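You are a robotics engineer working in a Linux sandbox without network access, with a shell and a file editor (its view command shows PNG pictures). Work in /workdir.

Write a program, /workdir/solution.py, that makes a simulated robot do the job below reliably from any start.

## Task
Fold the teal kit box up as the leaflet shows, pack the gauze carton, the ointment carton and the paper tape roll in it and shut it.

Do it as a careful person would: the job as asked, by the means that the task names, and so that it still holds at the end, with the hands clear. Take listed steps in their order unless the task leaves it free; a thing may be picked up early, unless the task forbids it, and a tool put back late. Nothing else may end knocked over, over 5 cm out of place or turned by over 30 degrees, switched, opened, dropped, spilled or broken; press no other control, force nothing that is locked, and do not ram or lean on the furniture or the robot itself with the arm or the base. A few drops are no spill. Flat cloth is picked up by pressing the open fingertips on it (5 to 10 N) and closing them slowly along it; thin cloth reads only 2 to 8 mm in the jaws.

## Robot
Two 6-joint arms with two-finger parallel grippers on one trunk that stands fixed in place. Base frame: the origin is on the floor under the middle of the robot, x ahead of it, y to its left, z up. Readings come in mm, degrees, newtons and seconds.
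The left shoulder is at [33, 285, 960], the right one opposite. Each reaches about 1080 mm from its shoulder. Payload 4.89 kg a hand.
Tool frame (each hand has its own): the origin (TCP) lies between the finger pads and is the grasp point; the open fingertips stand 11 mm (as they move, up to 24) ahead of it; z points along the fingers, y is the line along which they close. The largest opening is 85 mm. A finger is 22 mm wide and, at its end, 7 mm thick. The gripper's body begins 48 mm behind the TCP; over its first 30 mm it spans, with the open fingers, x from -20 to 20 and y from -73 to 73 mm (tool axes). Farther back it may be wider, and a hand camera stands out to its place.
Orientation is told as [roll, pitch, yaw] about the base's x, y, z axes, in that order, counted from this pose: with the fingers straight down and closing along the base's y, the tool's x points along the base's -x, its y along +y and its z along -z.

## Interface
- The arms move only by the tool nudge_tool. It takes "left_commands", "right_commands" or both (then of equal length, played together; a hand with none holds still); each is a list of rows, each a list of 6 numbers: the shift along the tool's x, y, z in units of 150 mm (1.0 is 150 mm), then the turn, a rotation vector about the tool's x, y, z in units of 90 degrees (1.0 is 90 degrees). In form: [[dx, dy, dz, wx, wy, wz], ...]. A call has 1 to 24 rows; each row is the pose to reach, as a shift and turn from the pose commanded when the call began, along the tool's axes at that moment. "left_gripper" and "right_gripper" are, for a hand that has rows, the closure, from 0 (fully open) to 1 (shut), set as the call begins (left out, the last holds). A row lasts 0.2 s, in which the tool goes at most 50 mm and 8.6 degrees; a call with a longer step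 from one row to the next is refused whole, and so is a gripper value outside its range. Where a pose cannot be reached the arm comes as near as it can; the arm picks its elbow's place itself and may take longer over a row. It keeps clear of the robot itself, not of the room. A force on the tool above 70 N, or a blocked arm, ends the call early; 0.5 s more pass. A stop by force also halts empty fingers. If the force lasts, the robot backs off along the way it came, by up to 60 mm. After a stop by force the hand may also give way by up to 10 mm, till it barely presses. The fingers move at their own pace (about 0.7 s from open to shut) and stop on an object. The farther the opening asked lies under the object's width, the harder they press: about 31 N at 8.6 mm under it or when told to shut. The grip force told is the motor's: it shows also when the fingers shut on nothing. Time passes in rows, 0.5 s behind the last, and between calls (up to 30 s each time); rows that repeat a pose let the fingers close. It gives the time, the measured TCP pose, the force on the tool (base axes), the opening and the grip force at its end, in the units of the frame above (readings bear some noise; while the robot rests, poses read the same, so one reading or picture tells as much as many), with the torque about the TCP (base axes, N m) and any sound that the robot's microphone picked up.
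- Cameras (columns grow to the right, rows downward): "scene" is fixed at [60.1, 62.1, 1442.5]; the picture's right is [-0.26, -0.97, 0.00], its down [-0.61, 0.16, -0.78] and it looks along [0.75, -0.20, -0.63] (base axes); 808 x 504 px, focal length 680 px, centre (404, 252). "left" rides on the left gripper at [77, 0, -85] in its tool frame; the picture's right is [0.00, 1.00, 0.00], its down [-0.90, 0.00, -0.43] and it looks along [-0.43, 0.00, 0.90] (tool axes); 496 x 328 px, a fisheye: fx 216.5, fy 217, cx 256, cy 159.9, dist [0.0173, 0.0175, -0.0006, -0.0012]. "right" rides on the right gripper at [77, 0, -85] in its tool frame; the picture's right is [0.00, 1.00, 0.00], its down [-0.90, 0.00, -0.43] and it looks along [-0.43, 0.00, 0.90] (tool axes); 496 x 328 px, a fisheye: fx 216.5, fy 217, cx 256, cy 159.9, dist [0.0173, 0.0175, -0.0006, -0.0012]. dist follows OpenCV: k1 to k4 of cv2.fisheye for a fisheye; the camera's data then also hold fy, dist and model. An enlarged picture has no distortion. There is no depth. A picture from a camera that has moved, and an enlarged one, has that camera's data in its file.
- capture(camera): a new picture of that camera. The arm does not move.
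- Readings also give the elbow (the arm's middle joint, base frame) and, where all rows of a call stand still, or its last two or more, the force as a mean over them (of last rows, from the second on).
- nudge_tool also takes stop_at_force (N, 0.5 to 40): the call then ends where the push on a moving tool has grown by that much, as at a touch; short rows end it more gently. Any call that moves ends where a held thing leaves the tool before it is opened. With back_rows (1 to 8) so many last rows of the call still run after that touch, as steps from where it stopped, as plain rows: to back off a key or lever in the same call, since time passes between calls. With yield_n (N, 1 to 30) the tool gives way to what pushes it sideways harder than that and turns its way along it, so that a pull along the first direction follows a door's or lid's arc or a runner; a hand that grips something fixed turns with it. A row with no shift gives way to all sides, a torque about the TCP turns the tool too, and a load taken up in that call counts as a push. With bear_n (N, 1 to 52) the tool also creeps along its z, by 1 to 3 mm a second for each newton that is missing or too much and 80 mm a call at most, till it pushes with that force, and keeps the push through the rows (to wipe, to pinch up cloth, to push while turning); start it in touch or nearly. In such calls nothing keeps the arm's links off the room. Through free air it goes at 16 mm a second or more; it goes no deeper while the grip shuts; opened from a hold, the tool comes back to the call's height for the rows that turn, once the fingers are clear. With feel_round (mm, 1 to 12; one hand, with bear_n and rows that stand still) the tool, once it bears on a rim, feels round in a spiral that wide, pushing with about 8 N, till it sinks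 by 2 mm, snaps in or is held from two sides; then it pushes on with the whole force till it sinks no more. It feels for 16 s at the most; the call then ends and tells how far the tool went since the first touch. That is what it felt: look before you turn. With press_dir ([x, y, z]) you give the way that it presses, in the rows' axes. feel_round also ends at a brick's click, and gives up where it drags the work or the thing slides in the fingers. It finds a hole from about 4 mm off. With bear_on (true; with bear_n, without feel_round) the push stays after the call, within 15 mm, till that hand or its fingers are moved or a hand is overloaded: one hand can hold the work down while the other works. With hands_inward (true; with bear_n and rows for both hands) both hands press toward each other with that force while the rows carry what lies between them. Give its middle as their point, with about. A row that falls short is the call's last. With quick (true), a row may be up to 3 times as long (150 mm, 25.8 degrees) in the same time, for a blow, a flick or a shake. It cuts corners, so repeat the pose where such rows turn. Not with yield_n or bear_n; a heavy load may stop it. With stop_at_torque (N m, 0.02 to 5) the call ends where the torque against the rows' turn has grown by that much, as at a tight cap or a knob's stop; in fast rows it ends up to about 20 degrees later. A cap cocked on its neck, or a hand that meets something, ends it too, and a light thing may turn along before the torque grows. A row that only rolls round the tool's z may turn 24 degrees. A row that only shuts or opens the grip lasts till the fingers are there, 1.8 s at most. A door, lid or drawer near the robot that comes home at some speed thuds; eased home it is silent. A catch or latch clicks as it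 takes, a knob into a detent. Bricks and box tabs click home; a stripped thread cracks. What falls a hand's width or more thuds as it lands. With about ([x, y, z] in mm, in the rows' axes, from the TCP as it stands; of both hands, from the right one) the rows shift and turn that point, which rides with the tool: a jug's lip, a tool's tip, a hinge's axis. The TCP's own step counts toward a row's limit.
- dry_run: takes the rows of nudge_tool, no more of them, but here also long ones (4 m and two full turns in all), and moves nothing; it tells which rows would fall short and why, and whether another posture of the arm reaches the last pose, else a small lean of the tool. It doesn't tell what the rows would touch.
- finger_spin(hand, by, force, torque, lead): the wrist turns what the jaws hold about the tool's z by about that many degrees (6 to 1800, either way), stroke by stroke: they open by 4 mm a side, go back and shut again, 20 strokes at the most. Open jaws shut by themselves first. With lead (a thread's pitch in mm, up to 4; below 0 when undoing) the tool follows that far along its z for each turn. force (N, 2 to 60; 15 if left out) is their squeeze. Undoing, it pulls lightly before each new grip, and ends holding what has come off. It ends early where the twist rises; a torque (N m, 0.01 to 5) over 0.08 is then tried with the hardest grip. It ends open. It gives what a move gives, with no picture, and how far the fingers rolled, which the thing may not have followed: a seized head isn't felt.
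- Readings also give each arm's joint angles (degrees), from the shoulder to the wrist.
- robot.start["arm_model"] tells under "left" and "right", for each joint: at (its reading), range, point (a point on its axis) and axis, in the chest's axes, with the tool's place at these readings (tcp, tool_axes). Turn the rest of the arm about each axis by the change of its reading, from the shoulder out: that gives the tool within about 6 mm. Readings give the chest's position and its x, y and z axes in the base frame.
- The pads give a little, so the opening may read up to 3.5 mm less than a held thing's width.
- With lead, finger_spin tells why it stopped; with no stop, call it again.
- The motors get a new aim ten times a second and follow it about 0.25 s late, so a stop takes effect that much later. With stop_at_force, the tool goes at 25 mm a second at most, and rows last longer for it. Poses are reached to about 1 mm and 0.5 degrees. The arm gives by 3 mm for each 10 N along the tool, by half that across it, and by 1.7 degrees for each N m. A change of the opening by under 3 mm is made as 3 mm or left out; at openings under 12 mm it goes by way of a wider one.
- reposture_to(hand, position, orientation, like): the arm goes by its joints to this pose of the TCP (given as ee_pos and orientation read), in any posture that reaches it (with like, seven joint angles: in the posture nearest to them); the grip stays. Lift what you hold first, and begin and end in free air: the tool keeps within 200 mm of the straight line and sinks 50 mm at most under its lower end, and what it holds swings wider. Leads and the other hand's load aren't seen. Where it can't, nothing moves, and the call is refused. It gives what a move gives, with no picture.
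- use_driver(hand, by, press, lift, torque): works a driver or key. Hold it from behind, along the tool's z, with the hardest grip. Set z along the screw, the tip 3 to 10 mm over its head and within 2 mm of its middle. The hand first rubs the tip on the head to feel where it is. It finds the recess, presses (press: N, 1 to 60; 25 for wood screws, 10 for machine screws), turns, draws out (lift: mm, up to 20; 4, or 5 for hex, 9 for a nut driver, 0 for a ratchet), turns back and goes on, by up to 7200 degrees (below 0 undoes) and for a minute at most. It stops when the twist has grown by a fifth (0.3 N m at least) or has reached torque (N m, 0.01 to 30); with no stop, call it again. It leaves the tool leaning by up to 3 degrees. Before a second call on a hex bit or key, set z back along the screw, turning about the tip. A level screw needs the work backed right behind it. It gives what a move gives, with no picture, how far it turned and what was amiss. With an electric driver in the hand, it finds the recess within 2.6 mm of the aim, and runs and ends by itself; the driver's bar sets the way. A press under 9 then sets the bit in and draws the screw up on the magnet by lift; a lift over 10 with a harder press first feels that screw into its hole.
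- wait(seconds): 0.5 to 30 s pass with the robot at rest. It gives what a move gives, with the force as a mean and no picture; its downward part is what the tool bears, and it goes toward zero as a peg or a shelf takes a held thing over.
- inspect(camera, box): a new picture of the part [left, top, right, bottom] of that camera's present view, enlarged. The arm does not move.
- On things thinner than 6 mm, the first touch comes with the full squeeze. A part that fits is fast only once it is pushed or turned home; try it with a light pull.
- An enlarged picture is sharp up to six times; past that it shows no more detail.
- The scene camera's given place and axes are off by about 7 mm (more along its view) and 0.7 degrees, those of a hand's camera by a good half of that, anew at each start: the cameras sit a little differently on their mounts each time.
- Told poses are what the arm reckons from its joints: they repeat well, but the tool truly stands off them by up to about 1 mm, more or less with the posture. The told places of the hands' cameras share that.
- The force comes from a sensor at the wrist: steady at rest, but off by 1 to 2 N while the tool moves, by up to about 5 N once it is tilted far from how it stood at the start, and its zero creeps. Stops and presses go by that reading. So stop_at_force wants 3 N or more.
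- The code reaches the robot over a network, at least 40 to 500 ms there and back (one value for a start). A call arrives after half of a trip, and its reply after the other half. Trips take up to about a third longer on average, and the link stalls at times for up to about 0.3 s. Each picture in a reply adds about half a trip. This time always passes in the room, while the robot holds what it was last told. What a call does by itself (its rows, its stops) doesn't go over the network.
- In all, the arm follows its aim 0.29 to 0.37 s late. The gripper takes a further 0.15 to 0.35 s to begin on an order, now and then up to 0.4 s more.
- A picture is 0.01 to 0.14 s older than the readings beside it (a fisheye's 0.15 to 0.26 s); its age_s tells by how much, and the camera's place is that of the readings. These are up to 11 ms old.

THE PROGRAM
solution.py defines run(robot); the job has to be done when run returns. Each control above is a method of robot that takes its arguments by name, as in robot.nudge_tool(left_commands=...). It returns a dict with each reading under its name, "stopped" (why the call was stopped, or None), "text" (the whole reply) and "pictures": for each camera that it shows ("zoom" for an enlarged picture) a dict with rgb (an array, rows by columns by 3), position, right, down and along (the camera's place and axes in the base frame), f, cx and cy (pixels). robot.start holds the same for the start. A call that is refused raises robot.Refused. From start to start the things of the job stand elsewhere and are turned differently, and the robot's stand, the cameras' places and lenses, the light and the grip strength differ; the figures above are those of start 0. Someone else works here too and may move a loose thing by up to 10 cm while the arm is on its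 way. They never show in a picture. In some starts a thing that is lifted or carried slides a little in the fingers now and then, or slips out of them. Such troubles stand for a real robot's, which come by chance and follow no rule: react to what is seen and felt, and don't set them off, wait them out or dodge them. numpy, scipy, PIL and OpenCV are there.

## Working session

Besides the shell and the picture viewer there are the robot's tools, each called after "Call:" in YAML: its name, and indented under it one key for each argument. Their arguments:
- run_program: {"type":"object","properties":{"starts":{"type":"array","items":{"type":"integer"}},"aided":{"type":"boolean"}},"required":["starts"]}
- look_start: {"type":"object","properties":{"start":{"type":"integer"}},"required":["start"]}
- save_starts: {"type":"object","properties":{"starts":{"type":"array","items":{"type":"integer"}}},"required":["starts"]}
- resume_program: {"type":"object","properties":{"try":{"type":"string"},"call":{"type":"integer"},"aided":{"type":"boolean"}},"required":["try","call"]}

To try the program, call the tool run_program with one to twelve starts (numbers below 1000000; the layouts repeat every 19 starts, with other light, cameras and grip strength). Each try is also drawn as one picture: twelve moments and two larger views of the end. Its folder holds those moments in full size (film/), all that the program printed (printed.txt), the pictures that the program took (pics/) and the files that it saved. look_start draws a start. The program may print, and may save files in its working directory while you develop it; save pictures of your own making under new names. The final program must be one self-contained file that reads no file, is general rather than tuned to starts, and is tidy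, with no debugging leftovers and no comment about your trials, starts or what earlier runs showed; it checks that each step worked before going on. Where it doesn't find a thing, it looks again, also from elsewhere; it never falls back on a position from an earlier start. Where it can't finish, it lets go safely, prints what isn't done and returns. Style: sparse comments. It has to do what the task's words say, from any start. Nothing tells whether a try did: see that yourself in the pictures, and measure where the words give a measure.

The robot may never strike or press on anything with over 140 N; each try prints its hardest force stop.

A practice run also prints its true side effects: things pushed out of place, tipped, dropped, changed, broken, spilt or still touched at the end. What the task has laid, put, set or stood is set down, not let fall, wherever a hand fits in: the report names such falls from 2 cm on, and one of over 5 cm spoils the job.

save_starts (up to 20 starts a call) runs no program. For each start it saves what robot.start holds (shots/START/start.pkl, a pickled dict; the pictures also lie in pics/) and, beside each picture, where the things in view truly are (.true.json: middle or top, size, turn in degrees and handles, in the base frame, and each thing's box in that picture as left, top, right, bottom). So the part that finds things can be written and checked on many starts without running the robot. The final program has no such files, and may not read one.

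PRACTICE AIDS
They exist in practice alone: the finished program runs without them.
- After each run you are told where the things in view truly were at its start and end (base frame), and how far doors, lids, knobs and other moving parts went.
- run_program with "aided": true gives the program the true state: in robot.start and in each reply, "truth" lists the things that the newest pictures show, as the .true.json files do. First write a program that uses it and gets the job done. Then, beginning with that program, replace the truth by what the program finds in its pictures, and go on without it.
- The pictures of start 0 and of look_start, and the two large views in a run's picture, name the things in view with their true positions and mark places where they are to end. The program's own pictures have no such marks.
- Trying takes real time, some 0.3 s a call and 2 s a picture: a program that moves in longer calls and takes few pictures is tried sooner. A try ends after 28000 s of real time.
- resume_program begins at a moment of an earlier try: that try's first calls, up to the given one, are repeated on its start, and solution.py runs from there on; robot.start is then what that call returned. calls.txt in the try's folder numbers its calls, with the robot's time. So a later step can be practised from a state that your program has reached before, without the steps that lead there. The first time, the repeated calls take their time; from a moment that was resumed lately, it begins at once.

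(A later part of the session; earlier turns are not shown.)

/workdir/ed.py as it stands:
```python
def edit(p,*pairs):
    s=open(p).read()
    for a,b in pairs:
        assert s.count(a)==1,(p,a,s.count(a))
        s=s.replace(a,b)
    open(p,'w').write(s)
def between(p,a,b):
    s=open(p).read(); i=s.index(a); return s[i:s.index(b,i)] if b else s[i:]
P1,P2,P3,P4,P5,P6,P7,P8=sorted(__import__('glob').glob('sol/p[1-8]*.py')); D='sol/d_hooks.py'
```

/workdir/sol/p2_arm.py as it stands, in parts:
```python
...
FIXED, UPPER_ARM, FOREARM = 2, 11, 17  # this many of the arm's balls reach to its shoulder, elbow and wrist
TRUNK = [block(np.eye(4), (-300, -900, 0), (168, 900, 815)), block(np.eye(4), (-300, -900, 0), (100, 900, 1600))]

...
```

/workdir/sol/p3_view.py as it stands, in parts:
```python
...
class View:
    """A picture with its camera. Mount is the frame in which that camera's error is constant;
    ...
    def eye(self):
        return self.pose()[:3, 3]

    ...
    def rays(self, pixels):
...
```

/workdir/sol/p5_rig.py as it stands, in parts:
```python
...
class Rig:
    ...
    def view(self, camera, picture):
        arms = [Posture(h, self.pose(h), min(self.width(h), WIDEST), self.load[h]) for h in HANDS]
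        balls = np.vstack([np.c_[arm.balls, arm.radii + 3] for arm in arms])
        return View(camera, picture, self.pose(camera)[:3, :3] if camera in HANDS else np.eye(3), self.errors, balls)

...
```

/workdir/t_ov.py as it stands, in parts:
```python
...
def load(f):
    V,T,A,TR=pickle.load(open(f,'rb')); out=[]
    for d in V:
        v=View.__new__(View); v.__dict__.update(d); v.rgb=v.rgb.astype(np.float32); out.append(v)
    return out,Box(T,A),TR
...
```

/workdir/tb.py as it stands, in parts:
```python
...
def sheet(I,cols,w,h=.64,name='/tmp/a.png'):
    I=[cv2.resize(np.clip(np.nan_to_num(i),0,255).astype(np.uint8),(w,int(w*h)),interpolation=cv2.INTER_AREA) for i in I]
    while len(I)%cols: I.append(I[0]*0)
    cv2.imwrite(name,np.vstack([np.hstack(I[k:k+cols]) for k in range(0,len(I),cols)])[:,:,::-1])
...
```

```bash
cd /workdir && sed -i 's/\bstroke(/small_steps(/g' sol/p5_rig.py && grep -n "small_steps" sol/p5_rig.py | wc -l; export OMP_NUM_THREADS=1; (python t_dry.py 16 2 7 9 5 0 1 3 4 > /tmp/dryA.txt 2>&1 &) ; (python t_dry.py 6 8 10 11 12 13 14 15 17 18 > /tmp/dryB.txt 2>&1 &); cat sol/p3_view.py | sed -n 60,251p; cat t_ov.py
```

```text
5
        return inside

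    def shows(self, pixels):
        cells = (np.clip(pixels, 0, self.size - 4) // 4).astype(int)
        return self.inside(pixels) & self.clear[cells[..., 1], cells[..., 0]]

    def sample(self, points):
        """The colours at points of the room; NaN where they are out of sight."""
        pixels = self.project(points)
        return np.where(self.shows(pixels)[..., None], self.colours(pixels), np.nan)

    def colours(self, pixels):
        flat = pixels.reshape(-1, 2).astype(np.float32)
        rows = np.resize(flat, (len(flat) // 1024 + 1, 1024, 2))
        found = cv2.remap(self.rgb, rows, None, cv2.INTER_LINEAR).reshape(-1, 3)[:len(flat)]
        return found.reshape(pixels.shape[:-1] + (3,))


def tealness(rgb):
    r, g, b = np.moveaxis(rgb, -1, 0)
    return (g - r - 1.5 * np.maximum(b - 1.2 * g, 0)) / (g + r + 25)


def rim_samples():
    """Points along the panels' outlines: panel index, place, outward direction, and whether it is a cut."""
    rows = []
    for index, panel in enumerate(PANELS.values()):
        for a, b, normal in zip(panel.corners, panel.ends, panel.normals):
            count = int(np.linalg.norm(b - a) / 5)
            for t in (np.arange(1, count) / count):
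                p = a + t * (b - a)
                on_tab = NAMES[index] == 'inner' and normal[1] < -0.9 and 31 < abs(p[0]) < 70
                if not on_tab:
                    rows.append((index, p, normal, not any(o.holds(p + 0.5 * normal) for o in PANELS.values())))
    return [np.array(column) for column in zip(*rows)]


def face_samples():
    flat = grid(np.arange(-132, 140, 24), np.arange(-165, 300, 20), [0])
    rows = [(index, p) for index, panel in enumerate(PANELS.values()) for p in flat[panel.holds(flat, -2)]]
    return [np.array(column) for column in zip(*rows)]


RIM_PANEL, RIM_POINT, RIM_OUT, RIM_CUT = rim_samples()
FACE_PANEL, FACE_POINT = face_samples()


def placed(box, panels, points):
    frames = np.array(list(box.frames.values()))[panels]
    return np.einsum('nij,nj->ni', frames[:, :3, :3], points) + frames[:, :3, 3]


def first_hit(box, eye, rays):
    """How far each ray goes till it meets the card."""
    nearest = np.full(len(rays), np.inf)
    for name, F in box.frames.items():
        start, along = (eye - F[:3, 3]) @ F[:3, :3], rays @ F[:3, :3]
        far = -start[2] / np.where(np.abs(along[:, 2]) < 1e-6, 1e-6, along[:, 2])
        hit = (far > 0) & PANELS[name].holds(start + far[:, None] * along, 0.5)
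        nearest = np.where(hit, np.minimum(nearest, far), nearest)
    return nearest


def outline(box, view, names=NAMES):
    """The rim samples at which a teal face should end in this view, with their pixels and pixel normals."""
    eye = view.eye()
    chosen = np.isin(RIM_PANEL, [NAMES.index(n) for n in names])
    panels, flat, out, cut = RIM_PANEL[chosen], RIM_POINT[chosen], RIM_OUT[chosen], RIM_CUT[chosen]
    middle = placed(box, panels, flat)
    facing = dot(placed(box, panels, flat + Z) - middle, unit(eye - middle))
    lift = SKIN * np.sign(facing)[:, None] * Z
    P = placed(box, panels, flat + lift)
    pixels, along, beyond, across = view.project(
        [P] + [placed(box, panels, flat + d) for d in (lift + np.cross(out, Z), lift + out, -lift)])
    normals = unit(along - pixels)[:, ::-1] * [1, -1]
    scale = dot(beyond - pixels, normals)
    normals *= np.sign(scale)[:, None]
    within = placed(box, panels, flat + lift - 2.5 * out) - eye
    seen = first_hit(box, eye, unit(within)) > np.linalg.norm(within, axis=1) - 2
    ends = np.isinf(first_hit(box, eye, view.rays(pixels + 4 * normals)))
    ends |= cut & (dot(across - pixels, normals) > 2)
    good = view.shows(pixels) & seen & ends & (np.abs(facing) > 0.12)
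    return panels[good], (flat + lift)[good], pixels[good], normals[good]


def teal_ends(view, pixels, normals, reach):
    """Along each normal, where teal gives way to something else; NaN where it does not."""
    steps = np.arange(-reach - 3, reach + 3.1, 0.5)
    rgb = view.colours(pixels[:, None] + steps[:, None] * normals[:, None])
    teal, green = tealness(rgb), rgb[..., 1] - rgb[..., 0]
    fall = green[:, 2:-6] - green[:, 6:-2]
    before, fall, after = fall[:, :-2], fall[:, 1:-1], fall[:, 2:]
    inner, outer, steps = teal[:, :-10], teal[:, 10:], steps[5:-5]
    edge = (inner > 0.1) & (outer < 0.65 * inner) & (fall > 4) & (fall >= before) & (fall >= after)
    best = np.arange(len(pixels)), (edge * fall / (1 + (steps / reach) ** 2)).argmax(1)
    finer = 0.25 * (after - before) / np.maximum(2 * fall - before - after, 1e-3)
    return np.where(edge, steps + finer, np.nan)[best]


def fit_box(box, views, hinges=(), reaches=(8, 5, 3, 2, 1.5), cameras=(), height=1e-3):
    """Fits the box's place, hinges and the named cameras' errors to the teal outline. Hinges and height tell how
    unsure these are; reaches are in mm. Gives the box and the standard deviations of x, y, yaw and the hinges."""
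    hinges, cameras = dict(hinges), list(cameras)
    errors, expected = views[0].errors, box.angles
    first_error = 4 + len(hinges)
    prior = np.array([30, 30, 10, height, *hinges.values()]
                     + [v for c in cameras for v in ([8] * 3 + [0.7] * 3 if c == 'scene' else [4] * 3 + [0.4] * 3)])

    def state(x):
        moved = box.moved((x[0], x[1], x[3]), x[2], {h: box.angles[h] + a for h, a in zip(hinges, x[4:])})
        return moved, {c: errors[c] + e for c, e in zip(cameras, x[first_error:].reshape(-1, 6))}

    for reach in reaches:
        matches = []
        for view in views:
            panels, flat, pixels, normals = outline(box, view)
            if len(panels) > 5:
                size = np.linalg.norm(placed(box, panels, flat) - view.eye(), axis=1) / view.focal[0]
                found = teal_ends(view, pixels, normals, np.clip(reach / np.median(size), 2.5, 40))
                ok = np.isfinite(found)
                matches.append((view, panels[ok], flat[ok], normals[ok], (dot(pixels, normals) + found)[ok], size[ok]))
        if sum(len(m[1]) for m in matches) < 20:
            return box, prior[np.r_[:3, 4:first_error]]

        def misfit(x):
            moved, tried = state(x)
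            return np.concatenate([(dot(v.project(placed(moved, panels, flat), tried.get(v.camera)), normals) - at) * size
                                   for v, panels, flat, normals, at, size in matches])

        r = misfit(0 * prior)
        J = np.column_stack([(misfit(0.01 * e) - r) / 0.01 for e in np.eye(len(prior))])
        noise = np.hypot(1.0, np.concatenate([m[5] for m in matches]))
        offset = np.r_[np.zeros(4), [box.angles[h] - expected[h] for h in hinges], *(errors[c] for c in cameras)]
        x = 0 * prior
        for _ in range(6):
            w = 1 / (1 + ((r + J @ x) / (0.4 * reach * noise)) ** 2) ** 2 / noise ** 2
            H = J.T @ (w[:, None] * J) + np.diag(prior ** -2)
            x = -np.linalg.solve(H, J.T @ (w * r) + offset / prior ** 2)
        box, tried = state(x)
        errors.update(tried)
    return box, np.sqrt(np.diag(np.linalg.inv(H)))[np.r_[:3, 4:first_error]]


def support(box, views, names=NAMES, reach=1.5):
    """How many of the outline's samples find their edge, and how many there are."""
    found = total = 0
    for view in views:
        panels, flat, pixels, normals = outline(box, view, names)
        if len(panels):
            size = np.median(np.linalg.norm(placed(box, panels, flat) - view.eye(), axis=1)) / view.focal[0]
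            found += np.isfinite(teal_ends(view, pixels, normals, max(reach / size, 1.5))).sum()
            total += len(panels)
    return found, total


def likeliest(box, views, guesses):
    """The box as it is, or with guessed angles at which clearly more of its outline is found."""
    def merit(tried):
        found, total = support(tried, views, reach=2.5)
        return found - 0.6 * (total - found) + 6 * (tried is box)

    return max((box, *(box.moved(angles=guess) for guess in guesses)), key=merit) if guesses else box


def sweep(name, angles):
    return [{name: angle} for angle in angles]


def search_box(box, views, radius, yaws):
    """The place near this box at which most of its faces fall on teal."""
    shifts = grid(*[span(-radius, radius, 12)] * 2, [0])
    best = []
    for yaw in yaws:
        points = placed(box.moved(yaw=yaw), FACE_PANEL, FACE_POINT) + shifts[:, None]
        score = 0
        for view in views:
            score += np.nan_to_num(np.clip(tealness(view.sample(points)), -0.05, 0.2), nan=0.08).sum(1)
        best.append((score.max(), yaw, tuple(shifts[score.argmax()])))
    _, yaw, shift = max(best)
    return box.moved(shift, yaw)


def teal_patch(view, height):
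    """The middle of the largest teal patch, taken to lie on the table, or None."""
    mask = cv2.morphologyEx((tealness(view.rgb) > 0.17).astype(np.uint8), cv2.MORPH_OPEN, np.ones((5, 5), np.uint8))
    count, labels, stats, _ = cv2.connectedComponentsWithStats(mask)
    if count < 2:
        return None
    pixels = np.argwhere(labels == 1 + stats[1:, cv2.CC_STAT_AREA].argmax())[::7, ::-1]
    return np.median(view.on_plane(pixels.astype(float), height), axis=0)


exec(open('tb.py').read())
def load(f):
    V,T,A,TR=pickle.load(open(f,'rb')); out=[]
    for d in V:
        v=View.__new__(View); v.__dict__.update(d); v.rgb=v.rgb.astype(np.float32); out.append(v)
    return out,Box(T,A),TR
def overlay(box,v,k=2):
    im=cv2.resize(255*(np.clip(v.rgb,0,255)/255)**.7,None,fx=k,fy=k,interpolation=cv2.INTER_CUBIC).astype(np.float32)
    m=cv2.resize(v.clear.astype(np.uint8),im.shape[1::-1],interpolation=cv2.INTER_NEAREST)==0; im[m]=im[m]*.7+[40,0,40]
    panels,flat,px,n=outline(box,v)
    if len(panels):
        size=np.median(np.linalg.norm(placed(box,panels,flat)-v.eye(),axis=1))/v.focal[0]
        f=np.isfinite(teal_ends(v,px,n,max(1.5/size,1.5)))
        for p,ok in zip(px,f): cv2.circle(im,tuple(((p+.5)*k).astype(int)),3,(255,255,0) if ok else (255,0,0),-1)
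        cv2.putText(im,f'{v.camera} {f.sum()}/{len(f)}',(10,40),0,1.3,(255,255,255),2)
    return im
if __name__=='__main__':
    I=[]
    for a in sys.argv[2:]:
        V,b,TR=load(sorted(glob.glob(f'runs/{sys.argv[1]}*/v{a}.pkl'))[0]); b=fit_box(b,V,reaches=(10,6,3,2,1.5))[0]
        I+=[overlay(b,v) for v in V]
    sheet(I,3,620)
```

```bash
cd /workdir && OMP_NUM_THREADS=1 python t_ov.py 059_start43 068 378
```

```text
(no output)
```

View /tmp/a.png

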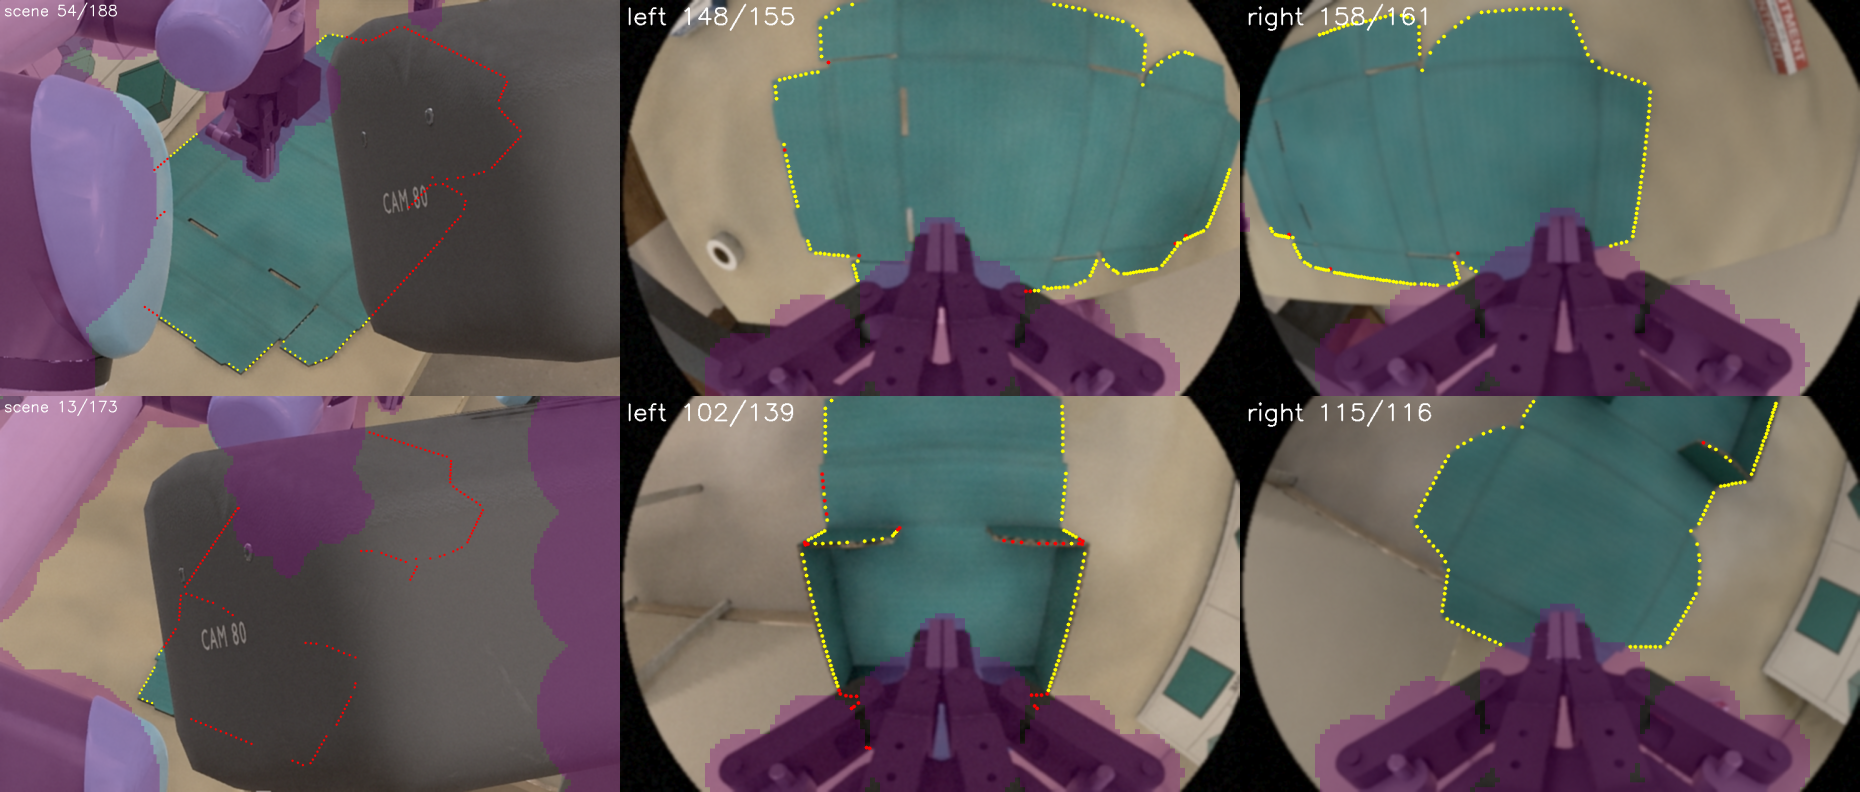

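```bash
cd /workdir && ls runs/059_start43/pics | grep -v json | head -40 | tr '\n' ' '; sed -n 54,70p runs/059_start43/calls.txt | tr '\n' ';'; cat > t_x.py <<'EOF'
exec(open('tb.py').read())
F=sorted(glob.glob('runs/059_start43/pics/*scene.png')); print(len(F),[f.split('/')[-1] for f in F[:8]])
G=sorted(glob.glob('runs/059_start43/film/*'))
sheet([cv2.imread(f)[:,:,::-1] for f in F[:4]+F[-1:]+G[2:3]],3,600)
EOF
python t_x.py
```

```text
000_left.png 000_right.png 000_scene.png 009_left.png 011_left.png 014_left.png 018_left.png 024_right.png 026_right.png 029_right.png 033_right.png 035_scene.png 036_zoom.png 044_zoom.png 046_zoom.png 047_zoom.png 051_zoom.png 052_zoom.png 053_right.png 074_zoom.png 075_zoom.png 076_zoom.png 077_zoom.png 078_zoom.png 079_right.png 085_zoom.png 086_left.png 087_right.png 093_zoom.png 094_left.png 095_right.png 099_zoom.png 1001_right.png 1003_right.png 1005_scene.png 100_left.png 101_right.png 1021_zoom.png 1022_left.png 1023_zoom.png 54 170.0 s nudge_tool;55 172.6 s nudge_tool;56 172.8 s inspect;57 173.1 s inspect;58 173.4 s inspect;59 173.9 s inspect;60 174.2 s inspect;61 174.5 s capture;62 178.5 s nudge_tool;63 182.7 s nudge_tool;64 188.4 s nudge_tool;65 190.3 s nudge_tool;66 190.5 s inspect;67 190.9 s capture;68 191.2 s capture;69 193.6 s nudge_tool;70 195.8 s nudge_tool;50 ['000_scene.png', '035_scene.png', '1005_scene.png', '1035_scene.png', '1053_scene.png', '1071_scene.png', '1100_scene.png', '1153_scene.png']
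```

View /tmp/a.png

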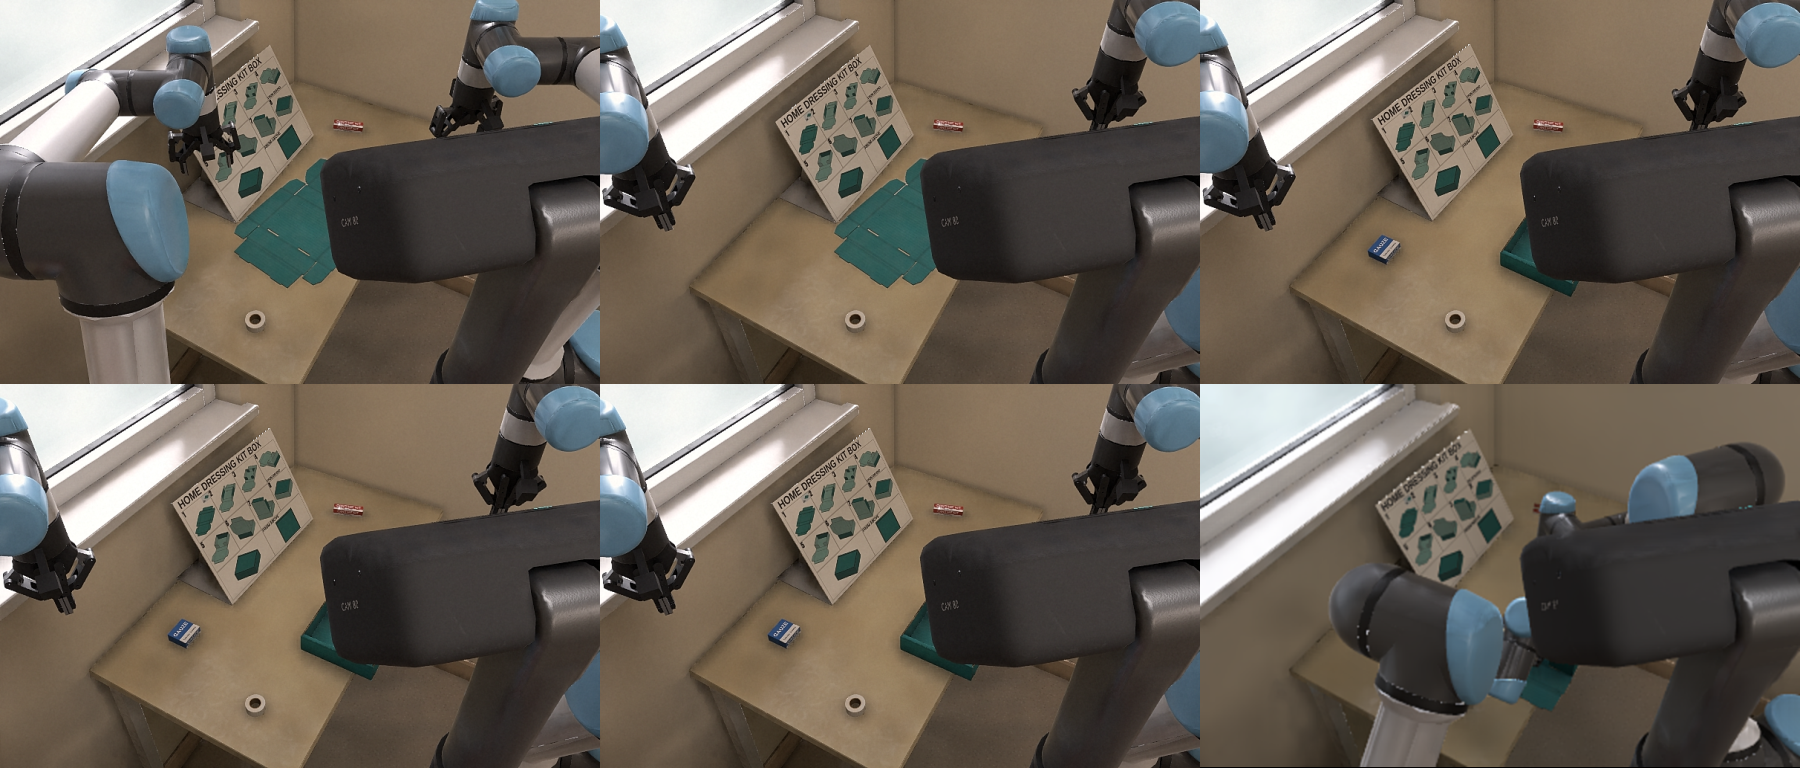

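```bash
cd /workdir && cat > t_x.py <<'EOF'
import json,glob
seen={}
for f in glob.glob('runs/*/pics/000_scene.json')+glob.glob('shots/*/pics/000_scene.json'):
    n=f.split('/')[1].split('start')[-1]
    if f.startswith('runs') and n in seen: continue
    d=json.load(open(f)); seen[n]=d
print(d.keys())
for n in sorted(seen,key=lambda s:int(s.split('_')[0])):
    d=seen[n]; print(n,[round(v) for v in d['position']],[round(v,2) for v in d['along']],round(d['f']),end=' | ')
EOF
python t_x.py; echo; sed -n 1,60p sol/p3_view.py; cat sol/p4_room.py
```

```text
dict_keys(['position', 'right', 'down', 'along', 'f', 'cx', 'cy', 'age_s'])
0 [60, 62, 1442] [0.75, -0.2, -0.63] 680 | 1 [98, 78, 1545] [0.58, -0.31, -0.76] 494 | 2 [17, -12, 1846] [0.56, 0.26, -0.79] 692 | 3 [296, -267, 1814] [0.36, 0.01, -0.93] 638 | 4 [154, -94, 1564] [0.65, -0.07, -0.76] 561 | 5 [-32, -199, 1480] [0.71, 0.14, -0.69] 692 | 6 [152, 39, 1513] [0.64, 0.23, -0.73] 549 | 7 [113, 80, 1458] [0.68, -0.3, -0.67] 519 | 8 [-20, 110, 1370] [0.78, -0.3, -0.55] 678 | 9 [180, -208, 1622] [0.59, 0.02, -0.81] 568 | 10 [-38, 44, 1846] [0.65, -0.12, -0.75] 692 | 11 [165, -60, 1667] [0.59, -0.1, -0.8] 547 | 12 [-101, -306, 1684] [0.63, 0.49, -0.61] 692 | 13 [744, -581, 1793] [0.06, 0.35, -0.93] 432 | 14 [43, 74, 1443] [0.7, 0.25, -0.67] 582 | 15 [-116, -7, 1769] [0.7, -0.1, -0.71] 692 | 16 [-185, -62, 1805] [0.7, -0.11, -0.7] 692 | 17 [-88, 127, 1384] [0.82, -0.28, -0.5] 692 | 18 [56, -78, 1460] [0.66, 0.31, -0.69] 571 | 22 [32, -146, 1636] [0.66, -0.0, -0.75] 692 | 24 [-199, -145, 1809] [0.66, 0.0, -0.75] 692 | 25 [152, -28, 1476] [0.59, 0.4, -0.7] 587 | 26 [93, 69, 1443] [0.69, -0.31, -0.65] 525 | 27 [111, -55, 1604] [0.64, -0.07, -0.77] 692 | 29 [231, 53, 1582] [0.63, -0.12, -0.77] 583 | 30 [12, 4, 1981] [0.57, -0.12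, -0.82] 692 | 32 [205, -150, 1695] [0.6, -0.08, -0.8] 672 | 33 [73, 61, 1484] [0.66, 0.24, -0.71] 581 | 34 [212, -42, 1588] [0.59, -0.07, -0.81] 524 | 35 [-777, -111, 1709] [0.86, -0.09, -0.51] 692 | 36 [112, -104, 1703] [0.65, -0.04, -0.76] 653 | 37 [1062, -267, 1518] [-0.46, 0.51, -0.73] 598 | 39 [88, -204, 1606] [0.57, 0.06, -0.82] 554 | 40 [37, -86, 1832] [0.54, 0.31, -0.78] 692 | 41 [-168, -157, 1409] [0.84, 0.06, -0.54] 692 | 42 [203, -83, 1553] [0.6, -0.18, -0.78] 524 | 43 [-204, 161, 1723] [0.69, -0.21, -0.69] 692 | 44 [262, -139, 1528] [0.54, 0.38, -0.75] 570 | 45 [-65, -31, 1847] [0.64, -0.1, -0.76] 692 | 47 [-30, -76, 1845] [0.61, -0.14, -0.78] 692 | 52 [153, -66, 1519] [0.6, 0.32, -0.73] 620 | 58 [132, -210, 1642] [0.52, 0.05, -0.85] 535 | 
# ---------------------------------------------------------------- pictures

class View:
    """A picture with its camera. Mount is the frame in which that camera's error is constant;
    balls (x, y, z, radius) cover the arms."""

    def __init__(self, camera, picture, mount, errors, balls):
        self.camera, self.errors = camera, errors
        self.rgb = cv2.GaussianBlur(picture['rgb'].astype(np.float32), (0, 0), 0.8)
        self.told = frame(np.column_stack([picture[k] for k in ('right', 'down', 'along')]), picture['position'])
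        self.mount = frame(mount, picture['position'])
        self.focal = np.array([picture['f'], picture.get('fy', picture['f'])])
        self.centre = np.array([picture['cx'], picture['cy']]) - 0.5
        self.fisheye = picture['dist'] if picture.get('model') == 'fisheye' else None
        self.size = np.array(self.rgb.shape[1::-1])
        self.pixels = np.stack(np.meshgrid(*(np.arange(1.5, n, 4) for n in self.size)), -1)
        self.clear = ~self.covered(balls)

    def covered(self, balls):
        """A coarse mask of what these balls hide."""
        offsets = balls[:, :3] - self.eye()
        sines = balls[:, 3] / np.linalg.norm(offsets, axis=1)
        outside = sines < 0.7
        return (self.rays(self.pixels) @ unit(offsets[outside]).T > np.sqrt(1 - sines[outside] ** 2)).any(-1)

    def pose(self, error=None):
        error = self.errors[self.camera] if error is None else error
        return self.mount @ frame(rot(error[3:6]), error[:3]) @ np.linalg.inv(self.mount) @ self.told

    def eye(self):
        return self.pose()[:3, 3]

    def project(self, points, error=None):
        T = self.pose(error)
        P = (np.asarray(points, float) - T[:3, 3]) @ T[:3, :3]
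        if self.fisheye is None:
            return self.centre + self.focal * P[..., :2] / np.maximum(P[..., 2:], 1)
        off = np.arctan2(np.hypot(P[..., :1], P[..., 1:2]), P[..., 2:])
        return self.centre + self.focal * unit(P[..., :2]) * off * np.polyval([*self.fisheye[::-1], 1], off ** 2)

    def rays(self, pixels):
        m = (pixels - self.centre) / self.focal
        if self.fisheye is None:
            rays = np.concatenate([m, np.ones_like(m[..., :1])], -1)
        else:
            off = radius = np.linalg.norm(m, axis=-1, keepdims=True)
            for _ in range(4):
                off = radius / np.polyval([*self.fisheye[::-1], 1], off ** 2)
            rays = np.concatenate([unit(m) * np.sin(off), np.cos(off)], -1)
        return unit(rays) @ self.pose()[:3, :3].T

    def on_plane(self, pixels, height):
        rays, eye = self.rays(pixels), self.eye()
        return eye + rays * (height - eye[2]) / np.minimum(rays[..., 2:], -1e-3)

    def inside(self, pixels):
        inside = ((pixels > 3) & (pixels < self.size - 4)).all(-1)
        if self.fisheye is not None:
            inside &= np.linalg.norm(pixels - self.centre, axis=-1) < 1.08 * self.focal[0]
        return inside
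# ---------------------------------------------------------------- the room

def plane(T, xs, ys):
    """The points of a raster in the plane of T, by x and y."""
    return apply(T, grid(xs, ys, [0])).reshape(len(xs), len(ys), 3)


def darkening(views, T, xs, ys, width):
    """How steeply the table's plane darkens along x and y, as a mean over the views; teal does not count."""
    total, count = 0, 0.5
    for view in views:
        rgb = view.sample(plane(T, xs, ys))
        light = np.where(tealness(rgb) < 0.02, np.log(rgb[..., 0] + rgb[..., 1] + 10), np.nan)
        slope = -np.stack(np.gradient(cv2.GaussianBlur(light, (0, 0), width)), -1)
        size = np.linalg.norm(slope, axis=-1, keepdims=True)
        total = total + np.nan_to_num(slope / (size + 0.04 / width))
        count = count + np.isfinite(size)
    return total / count ** 0.7


def strongest_line(views, T, xs, ys, turns=(0,), width=1):
    """The line across x at which the plane darkens most: its strength, and axes that have it as their y."""
    points, slope, best = grid(xs, ys), darkening(views, T, xs, ys, width).reshape(-1, 2), []
    for turn in turns:
        across, along = rot(turn * Z)[:2, :2].T
        score = np.maximum(slope @ across - np.abs(slope @ along), 0)
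        sums = np.histogram(points @ across, xs - (xs[1] - xs[0]) / 2, weights=score)[0]
        sums = np.convolve(sums, [0.5, 1, 0.5], 'same')
        best.append((sums.max(), turn, xs[sums.argmax()]))
    strength, turn, distance = max(best)
    return strength, T @ frame(rot(turn * Z)) @ frame(p=distance * X)


def find_edge(box, views):
    """The table's axes: the origin on its front edge, x off that edge, y along it away from the robot."""
    lines = [strongest_line(views, box.T @ frame(np.diag([side, 1, 1]), 45 * Y), np.arange(60, 340, 4.0),
                            np.arange(-480, 480, 4.0), np.arange(-42, 42, 0.5)) for side in (1, -1)]
    T = max(lines, key=lambda line: line[0])[1]
    T = strongest_line(views, T, np.arange(-24, 24.0), np.arange(-400, 400.0), np.arange(-2, 2, 0.1), 2)[1]
    return T @ np.diag([1, np.sign(T[:3, 1] @ T[:3, 3]), 1, 1])


def find_ends(T, views, things):
    """Where along the edge the table ends, beyond the points of the things on it."""
    ends = []
    for sign in (-1, 1):
        first = (sign * apply(np.linalg.inv(T), things)[:, 1]).max() + 15
        line = strongest_line(views, T @ frame(np.column_stack([sign * Y, -X, Z])),
                              np.arange(first, first + 360, 4.0), np.arange(20, 500, 4.0))[1]
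        ends.append(apply(np.linalg.inv(T), line[:3, 3])[1])
    return ends


LEAFLET = (324, 420)  # up its slope and across
LEAFLET_LEAN = 35


def find_leaflet(T, views):
    """The leaflet's axes: the origin in the middle of its foot, x up its slope, z out of its face."""
    foot = strongest_line(views, T, np.arange(-460, -260, 3.0), np.arange(-360, 360, 3.0), np.arange(-6, 6, 0.5))[1]
    F = foot @ frame(rot([0, -90 - LEAFLET_LEAN, 0]) @ np.diag([1, 1, -1]))
    xs, ys, wide = np.arange(6, LEAFLET[0], 5.0), np.arange(-500, 500, 5.0), LEAFLET[1] // 5
    sides = darkening(views, F, xs, ys, 1)[..., 1].mean(0)
    teal = np.mean([tealness(view.sample(plane(F, xs, ys))) > 0.08 for view in views], (0, 1))
    score = np.convolve(teal, np.ones(wide + 1), 'valid') / teal.sum() + sides[wide:] - sides[:-wide]
    return F @ frame(p=ys[score.argmax() + wide // 2] * Y)


GAUZE, OINTMENT, TAPE = 'gauze carton', 'ointment carton', 'paper tape roll'
SIZES = {GAUZE: (58, 55, 22), OINTMENT: (92, 28, 21), TAPE: (44, 44, 19)}


def item_block(name, pose, margin=0.0):
    half = np.array(SIZES[name]) * [0.5, 0.5, 1] + margin
    return block(pose, half * [-1, -1, 0], half)


def item_balls(name):
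    """Balls that cover an item, in its own axes."""
    length, width, height = SIZES[name]
    if name == TAPE:
        return np.array([(*(13 * rot(turn * Z)[0, :2]), height / 2, 9.5) for turn in range(0, 360, 45)])
    spots = grid(span(10 - length / 2, length / 2 - 10, 14), span(10 - width / 2, width / 2 - 10, 14), [height / 2])
    return np.c_[spots, np.full(len(spots), 10.5)]


def ring_mean(image, inner, outer, step):
    axis = step * np.arange(-int(outer / step), int(outer / step) + 1)
    radius = np.hypot(*np.meshgrid(axis, axis))
    kernel = ((radius >= inner) & (radius <= outer)).astype(np.float32)
    known = cv2.filter2D(np.isfinite(image).astype(np.float32), -1, kernel)
    total = cv2.filter2D(np.nan_to_num(image).astype(np.float32), -1, kernel)
    return np.where(known > 0.8 * kernel.sum(), total / np.maximum(known, 1), np.nan)


def tints(rgb, ground):
    """Logarithms of red, green and blue against the usual colour of the ground."""
    ground = ground[np.isfinite(ground[..., 0])]
    plain = ground[tealness(ground) < 0.05]
    usual = np.median(plain if len(plain) > 10 else np.vstack([ground, [120, 105, 85]]), 0)
    return np.moveaxis(np.log((rgb + 8) / (usual + 8)), -1, 0)


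def likeness(name, rgb, step):
    """How much each place of a top view looks like the middle of this item; about 1 where it is."""
    r, g, b = tints(rgb, rgb)
    if name == TAPE:
        hole, ring, around = (ring_mean(b + r, *radii, step) for radii in ((0, 10), (14.5, 20.5), (25, 31)))
        return np.minimum(0.6 * (ring - hole), 1.25 * (ring - around) + 0.5)
    tint = b - g - 0.45 * (g - r) - 0.17 if name == GAUZE else r - g - 0.06 - np.maximum(g - b, 0)
    return ring_mean(np.clip(tint / 0.12, 0, 1), 0, 26 if name == GAUZE else 18, step)


def spot_item(name, views, T, xs, ys, most=1):
    """The likeliest place of an item that lies on the plane of T, and how sure that is."""
    points = plane(T, xs, ys)
    maps = np.array([likeness(name, view.sample(points + SIZES[name][2] * Z), xs[1] - xs[0]) for view in views])
    score = np.nansum(np.clip(maps, -0.2, most), 0) / (np.isfinite(maps).sum(0) + 0.4)
    return points.reshape(-1, 3)[score.argmax()], score.max()


def fit_carton(name, views, place):
    """The pose at which the carton's silhouette stands out best from its ground."""
    length, width, height = SIZES[name]
    rim = np.array([row for s in (-0.5, 0.5) for t in np.linspace(-0.42, 0.42, 12)
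                    for row in ((t * length, s * width, 0, 0, 2 * s, 0), (s * length, t * width, 0, 2 * s, 0, 0))])
    around = place + 70 * np.array([rot(turn * Z)[0] for turn in range(0, 360, 6)])
    grounds = [(view, view.sample(around)) for view in views if view.shows(view.project(around)).sum() > 15]

    def contrast(view, ground, points):
        rgb = view.sample(points)
        r, g, b = tints(rgb, ground)
        return np.minimum(np.abs(r - g) + np.abs(b - g) + np.maximum(b, 0), 0.35) * (tealness(rgb) < 0.12)

    yaw = 0
    for turns, radius, step, band in ((range(0, 180, 6), 40, 4, 4), (range(-6, 7, 2), 5, 1, 2), (range(-2, 3), 1, 0.5, 1.2)):
        places, best = place + grid(*[span(-radius, radius, step)] * 2, [0]), []
        for turn in turns:
            R = rot((yaw + turn) * Z)
            points, normals, score = rim[:, :3] @ R.T, rim[:, 3:] @ R.T, np.zeros(len(places))
            for view, ground in grounds:
                facing = (dot(normals, view.eye() - place - points) > 0)[:, None]
                inner = points + np.where(facing, band * (Z - 0.5 * normals), height * Z - band * normals)
                outer = points + np.where(facing, 0, height * Z) + band * normals
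                score += np.nansum(contrast(view, ground, places[:, None] + inner)
                                   - contrast(view, ground, places[:, None] + outer), 1)
            best.append((score.max(), yaw + turn, tuple(places[score.argmax()])))
        _, yaw, place = max(best)
        place = np.array(place)
    return frame(rot(yaw * Z), place)


def find_item(name, views, T, xs, ys):
    """The pose of an item on the plane of T, or None."""
    place, sure = spot_item(name, views, T, xs, ys)
    if sure < 0.2:
        return None
    if name == TAPE:
        return frame(p=spot_item(name, views, frame(p=place), *[np.arange(-42, 43.0)] * 2, most=5)[0])
    return fit_carton(name, views, place)
```

```bash
cd /workdir && cat > t_x.py <<'EOF'
exec(open('tb.py').read())
def pic(n):
    f=(glob.glob(f'runs/*start{n}/pics/000_scene.png')+glob.glob(f'shots/{n}/pics/000_scene.png'))[0]
    d=json.load(open(f[:-3]+'json')); d['rgb']=cv2.imread(f)[:,:,::-1]; return d
if __name__=='__main__': sheet([pic(n)['rgb'] for n in (43,35,16,24,15,45,47,41,12,10,30,2)],4,460)
EOF
python t_x.py; cp t_x.py t_head.py; cat /tmp/dryA.txt /tmp/dryB.txt
```

```text
(no output)
```

View /tmp/a.png

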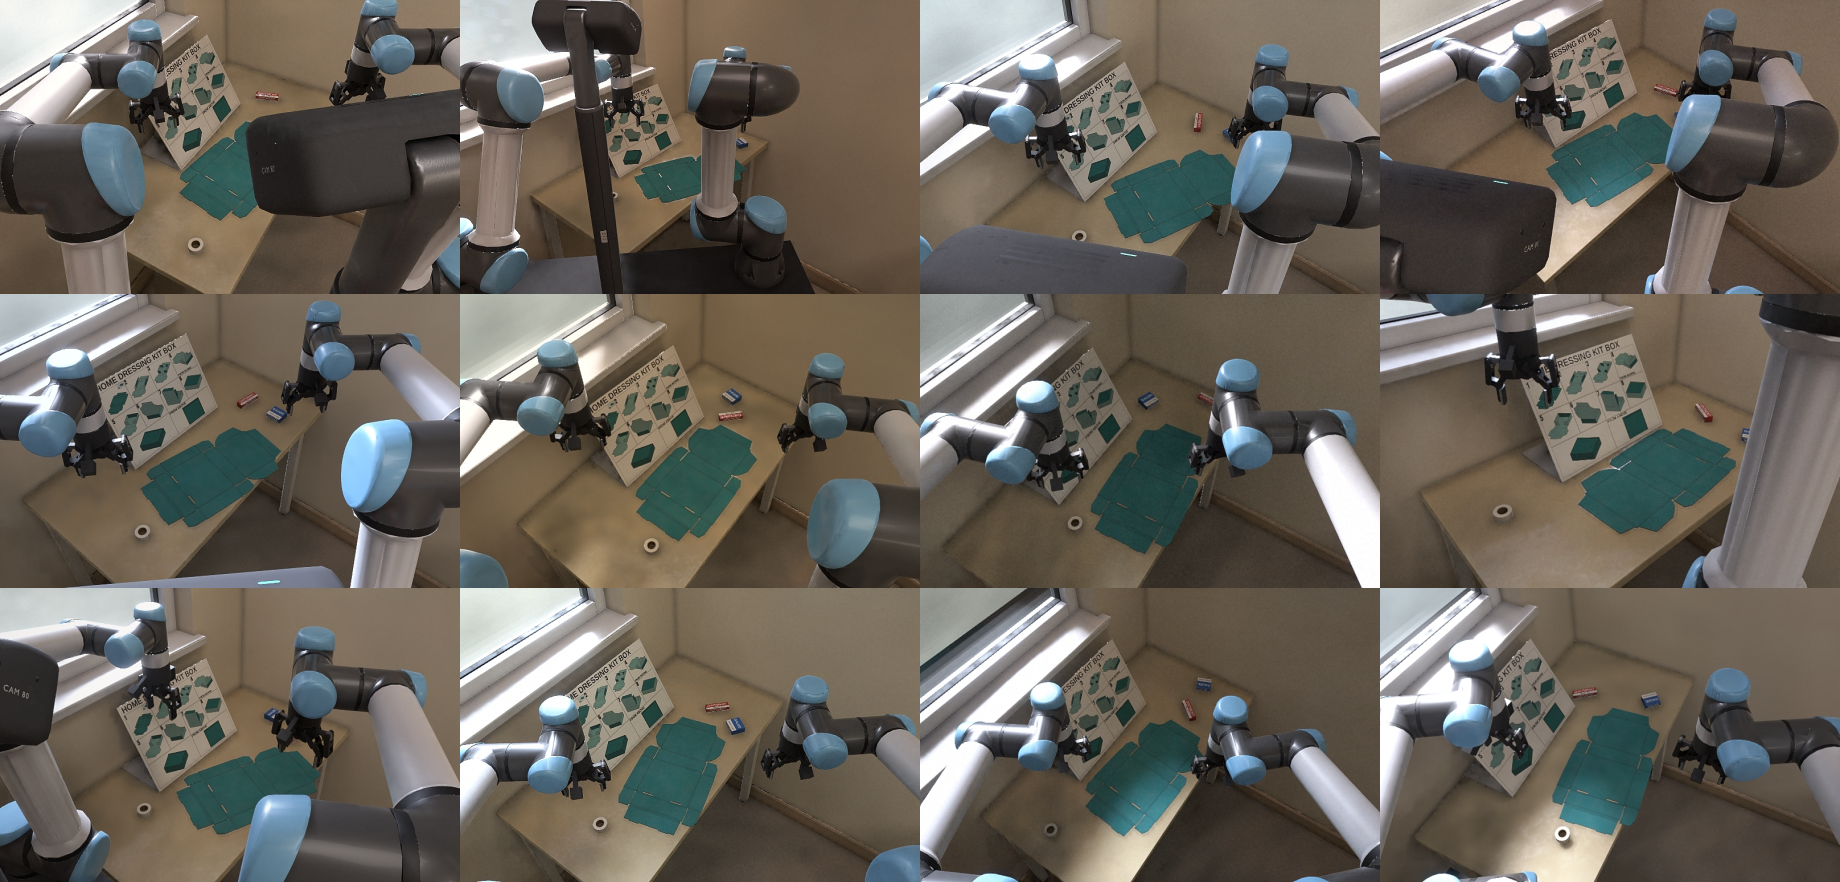

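```bash
cd /workdir && cat > t_x.py <<'EOF'
exec(open('t_head.py').read().split("if __name__")[0])
E={'scene':np.zeros(6)}
def V(n,balls=np.array([[0,0,-5000,1.]])): return View('scene',pic(n),np.eye(3),E,balls)
def tri(obs):
    A=np.zeros((3,3)); b=np.zeros(3)
    for n,p in obs:
        v=V(n); d=v.rays(np.array(p,float)); M=np.eye(3)-np.outer(d,d); A+=M; b+=M@v.eye()
    return np.linalg.solve(A,b)
p=tri([(24,(263,432)),(12,(26,179)),(35,(304,49))]); print(p)
v=V(35)
for px in ((211,100),(235,300),(262,500),(128,20)):
    d=v.rays(np.array(px,float)); print(px,v.eye()+d*(0-v.eye()[1])/d[1] if px[1]>50 else v.eye()+d*(p[0]-v.eye()[0])/d[0])
HEAD=np.array([(p[0]-3,y,p[2]+8,52) for y in range(-60,61,30)]+[(p[0]-30,0,z,32) for z in range(820,int(p[2]),35)])
I=[]
for n in (43,35,16,24,12,15):
    v=V(n,HEAD); m=cv2.resize(v.clear.astype(np.uint8),v.rgb.shape[1::-1],interpolation=cv2.INTER_NEAREST)==0; im=v.rgb.copy(); im[m]=im[m]*.8+[60,0,60]; I.append(im)
sheet(I,3,520)
EOF
OMP_NUM_THREADS=1 python t_x.py
```

```text
[ -39.6  -81.5 1536.5]
(211, 100) [-139.9    0.  1503.8]
(235, 300) [-169.3    0.  1300. ]
(262, 500) [-188.7    0.  1017.4]
(128, 20) [ -39.6   87.1 1556.1]
```

View /tmp/a.png

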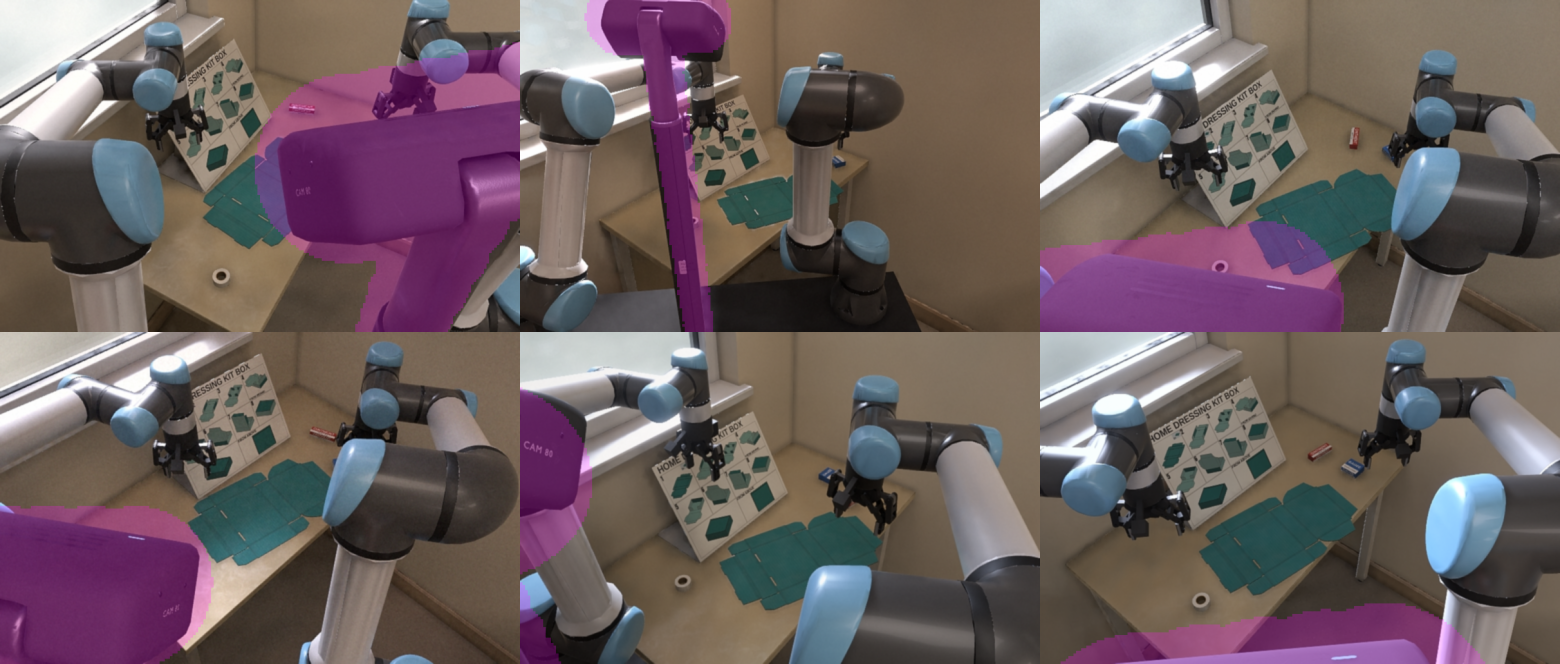

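```bash
cd /workdir && cat > t_e.py <<'EOF'
from ed import *
edit(P2,("TRUNK = [","MAST = np.array([(-56, y, 1547, 47) for y in range(-56, 57, 28)] + [(-90, 0, z, 33) for z in range(820, 1540, 35)], float)\nTRUNK = ["))
edit(P5,("balls = np.vstack([np.c_[arm.balls, arm.radii + 3] for arm in arms])","balls = np.vstack([MAST] + [np.c_[arm.balls, arm.radii + 3] for arm in arms])"))
edit(P3,("balls (x, y, z, radius) cover the arms.","balls (x, y, z, radius) cover the robot."))
EOF
python t_e.py; sed -i 's/^HEAD=.*/HEAD=MAST/' t_x.py; OMP_NUM_THREADS=1 python t_x.py >/dev/null; sleep 420; cat /tmp/dryA.txt /tmp/dryB.txt
```

```text
16 calls 284 rows 3150 cpu 65 [-48, -48, -48, 18, 18, -290, -290] prep:views7; fw:{'wall': 8}
2 calls 264 rows 2905 cpu 85 [-143, -143, -143, -143, -143, -143, -143] prep:views7 moved p; fw:{'wall': 10}
7 calls 303 rows 3352 cpu 60 [42, 42, 42, 42, 42, -112, -112] prep:views8 moved o moved p
9 calls 294 rows 3269 cpu 60 [-87, -87, -87, 45, 23, -241, -241] prep:views8; front:TROUBLE the arms cannot reach that approach/plan/plan; O:{'wall': 7}
5 calls 298 rows 3277 cpu 62 [-89, -89, -89, 87, 87, -89, -89] prep:views8 moved g
0 calls 256 rows 2828 cpu 63 [-129, -129, -129, -129, -129, -129, -129] prep:views8
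1 calls 296 rows 3254 cpu 58 [64, 64, 64, 64, 64, -112, -112] prep:views8 moved g; fs:{'wall': 6}; O:{'wall': 9}
6 calls 261 rows 2817 cpu 84 [-129, -129, -129, -129, -129, -129, -129] prep:views7 moved p; fw:{'wall': 2}
8 calls 279 rows 3164 cpu 63 [-175, -175, -175, -175, -175, -175, -175] prep:views8 moved g; fw:{'leaf': 6}
10 calls 258 rows 2891 cpu 64 [-126, -126, -126, -126, -126, -126, -126] prep:views8
11 calls 272 rows 3032 cpu 60 [-24, -24, -24, -24, -24, -156, -156] prep:views8
12 calls 270 rows 3044 cpu 84 [-135, -135, -135, -135, -135, -333, -333] prep:views7; fw:{'wall': 6}
13 calls 263 rows 2912 cpu 60 [-61, -61, -61, -61, -61, -215, -215] prep:views8; fs:{'wall': 10}
```

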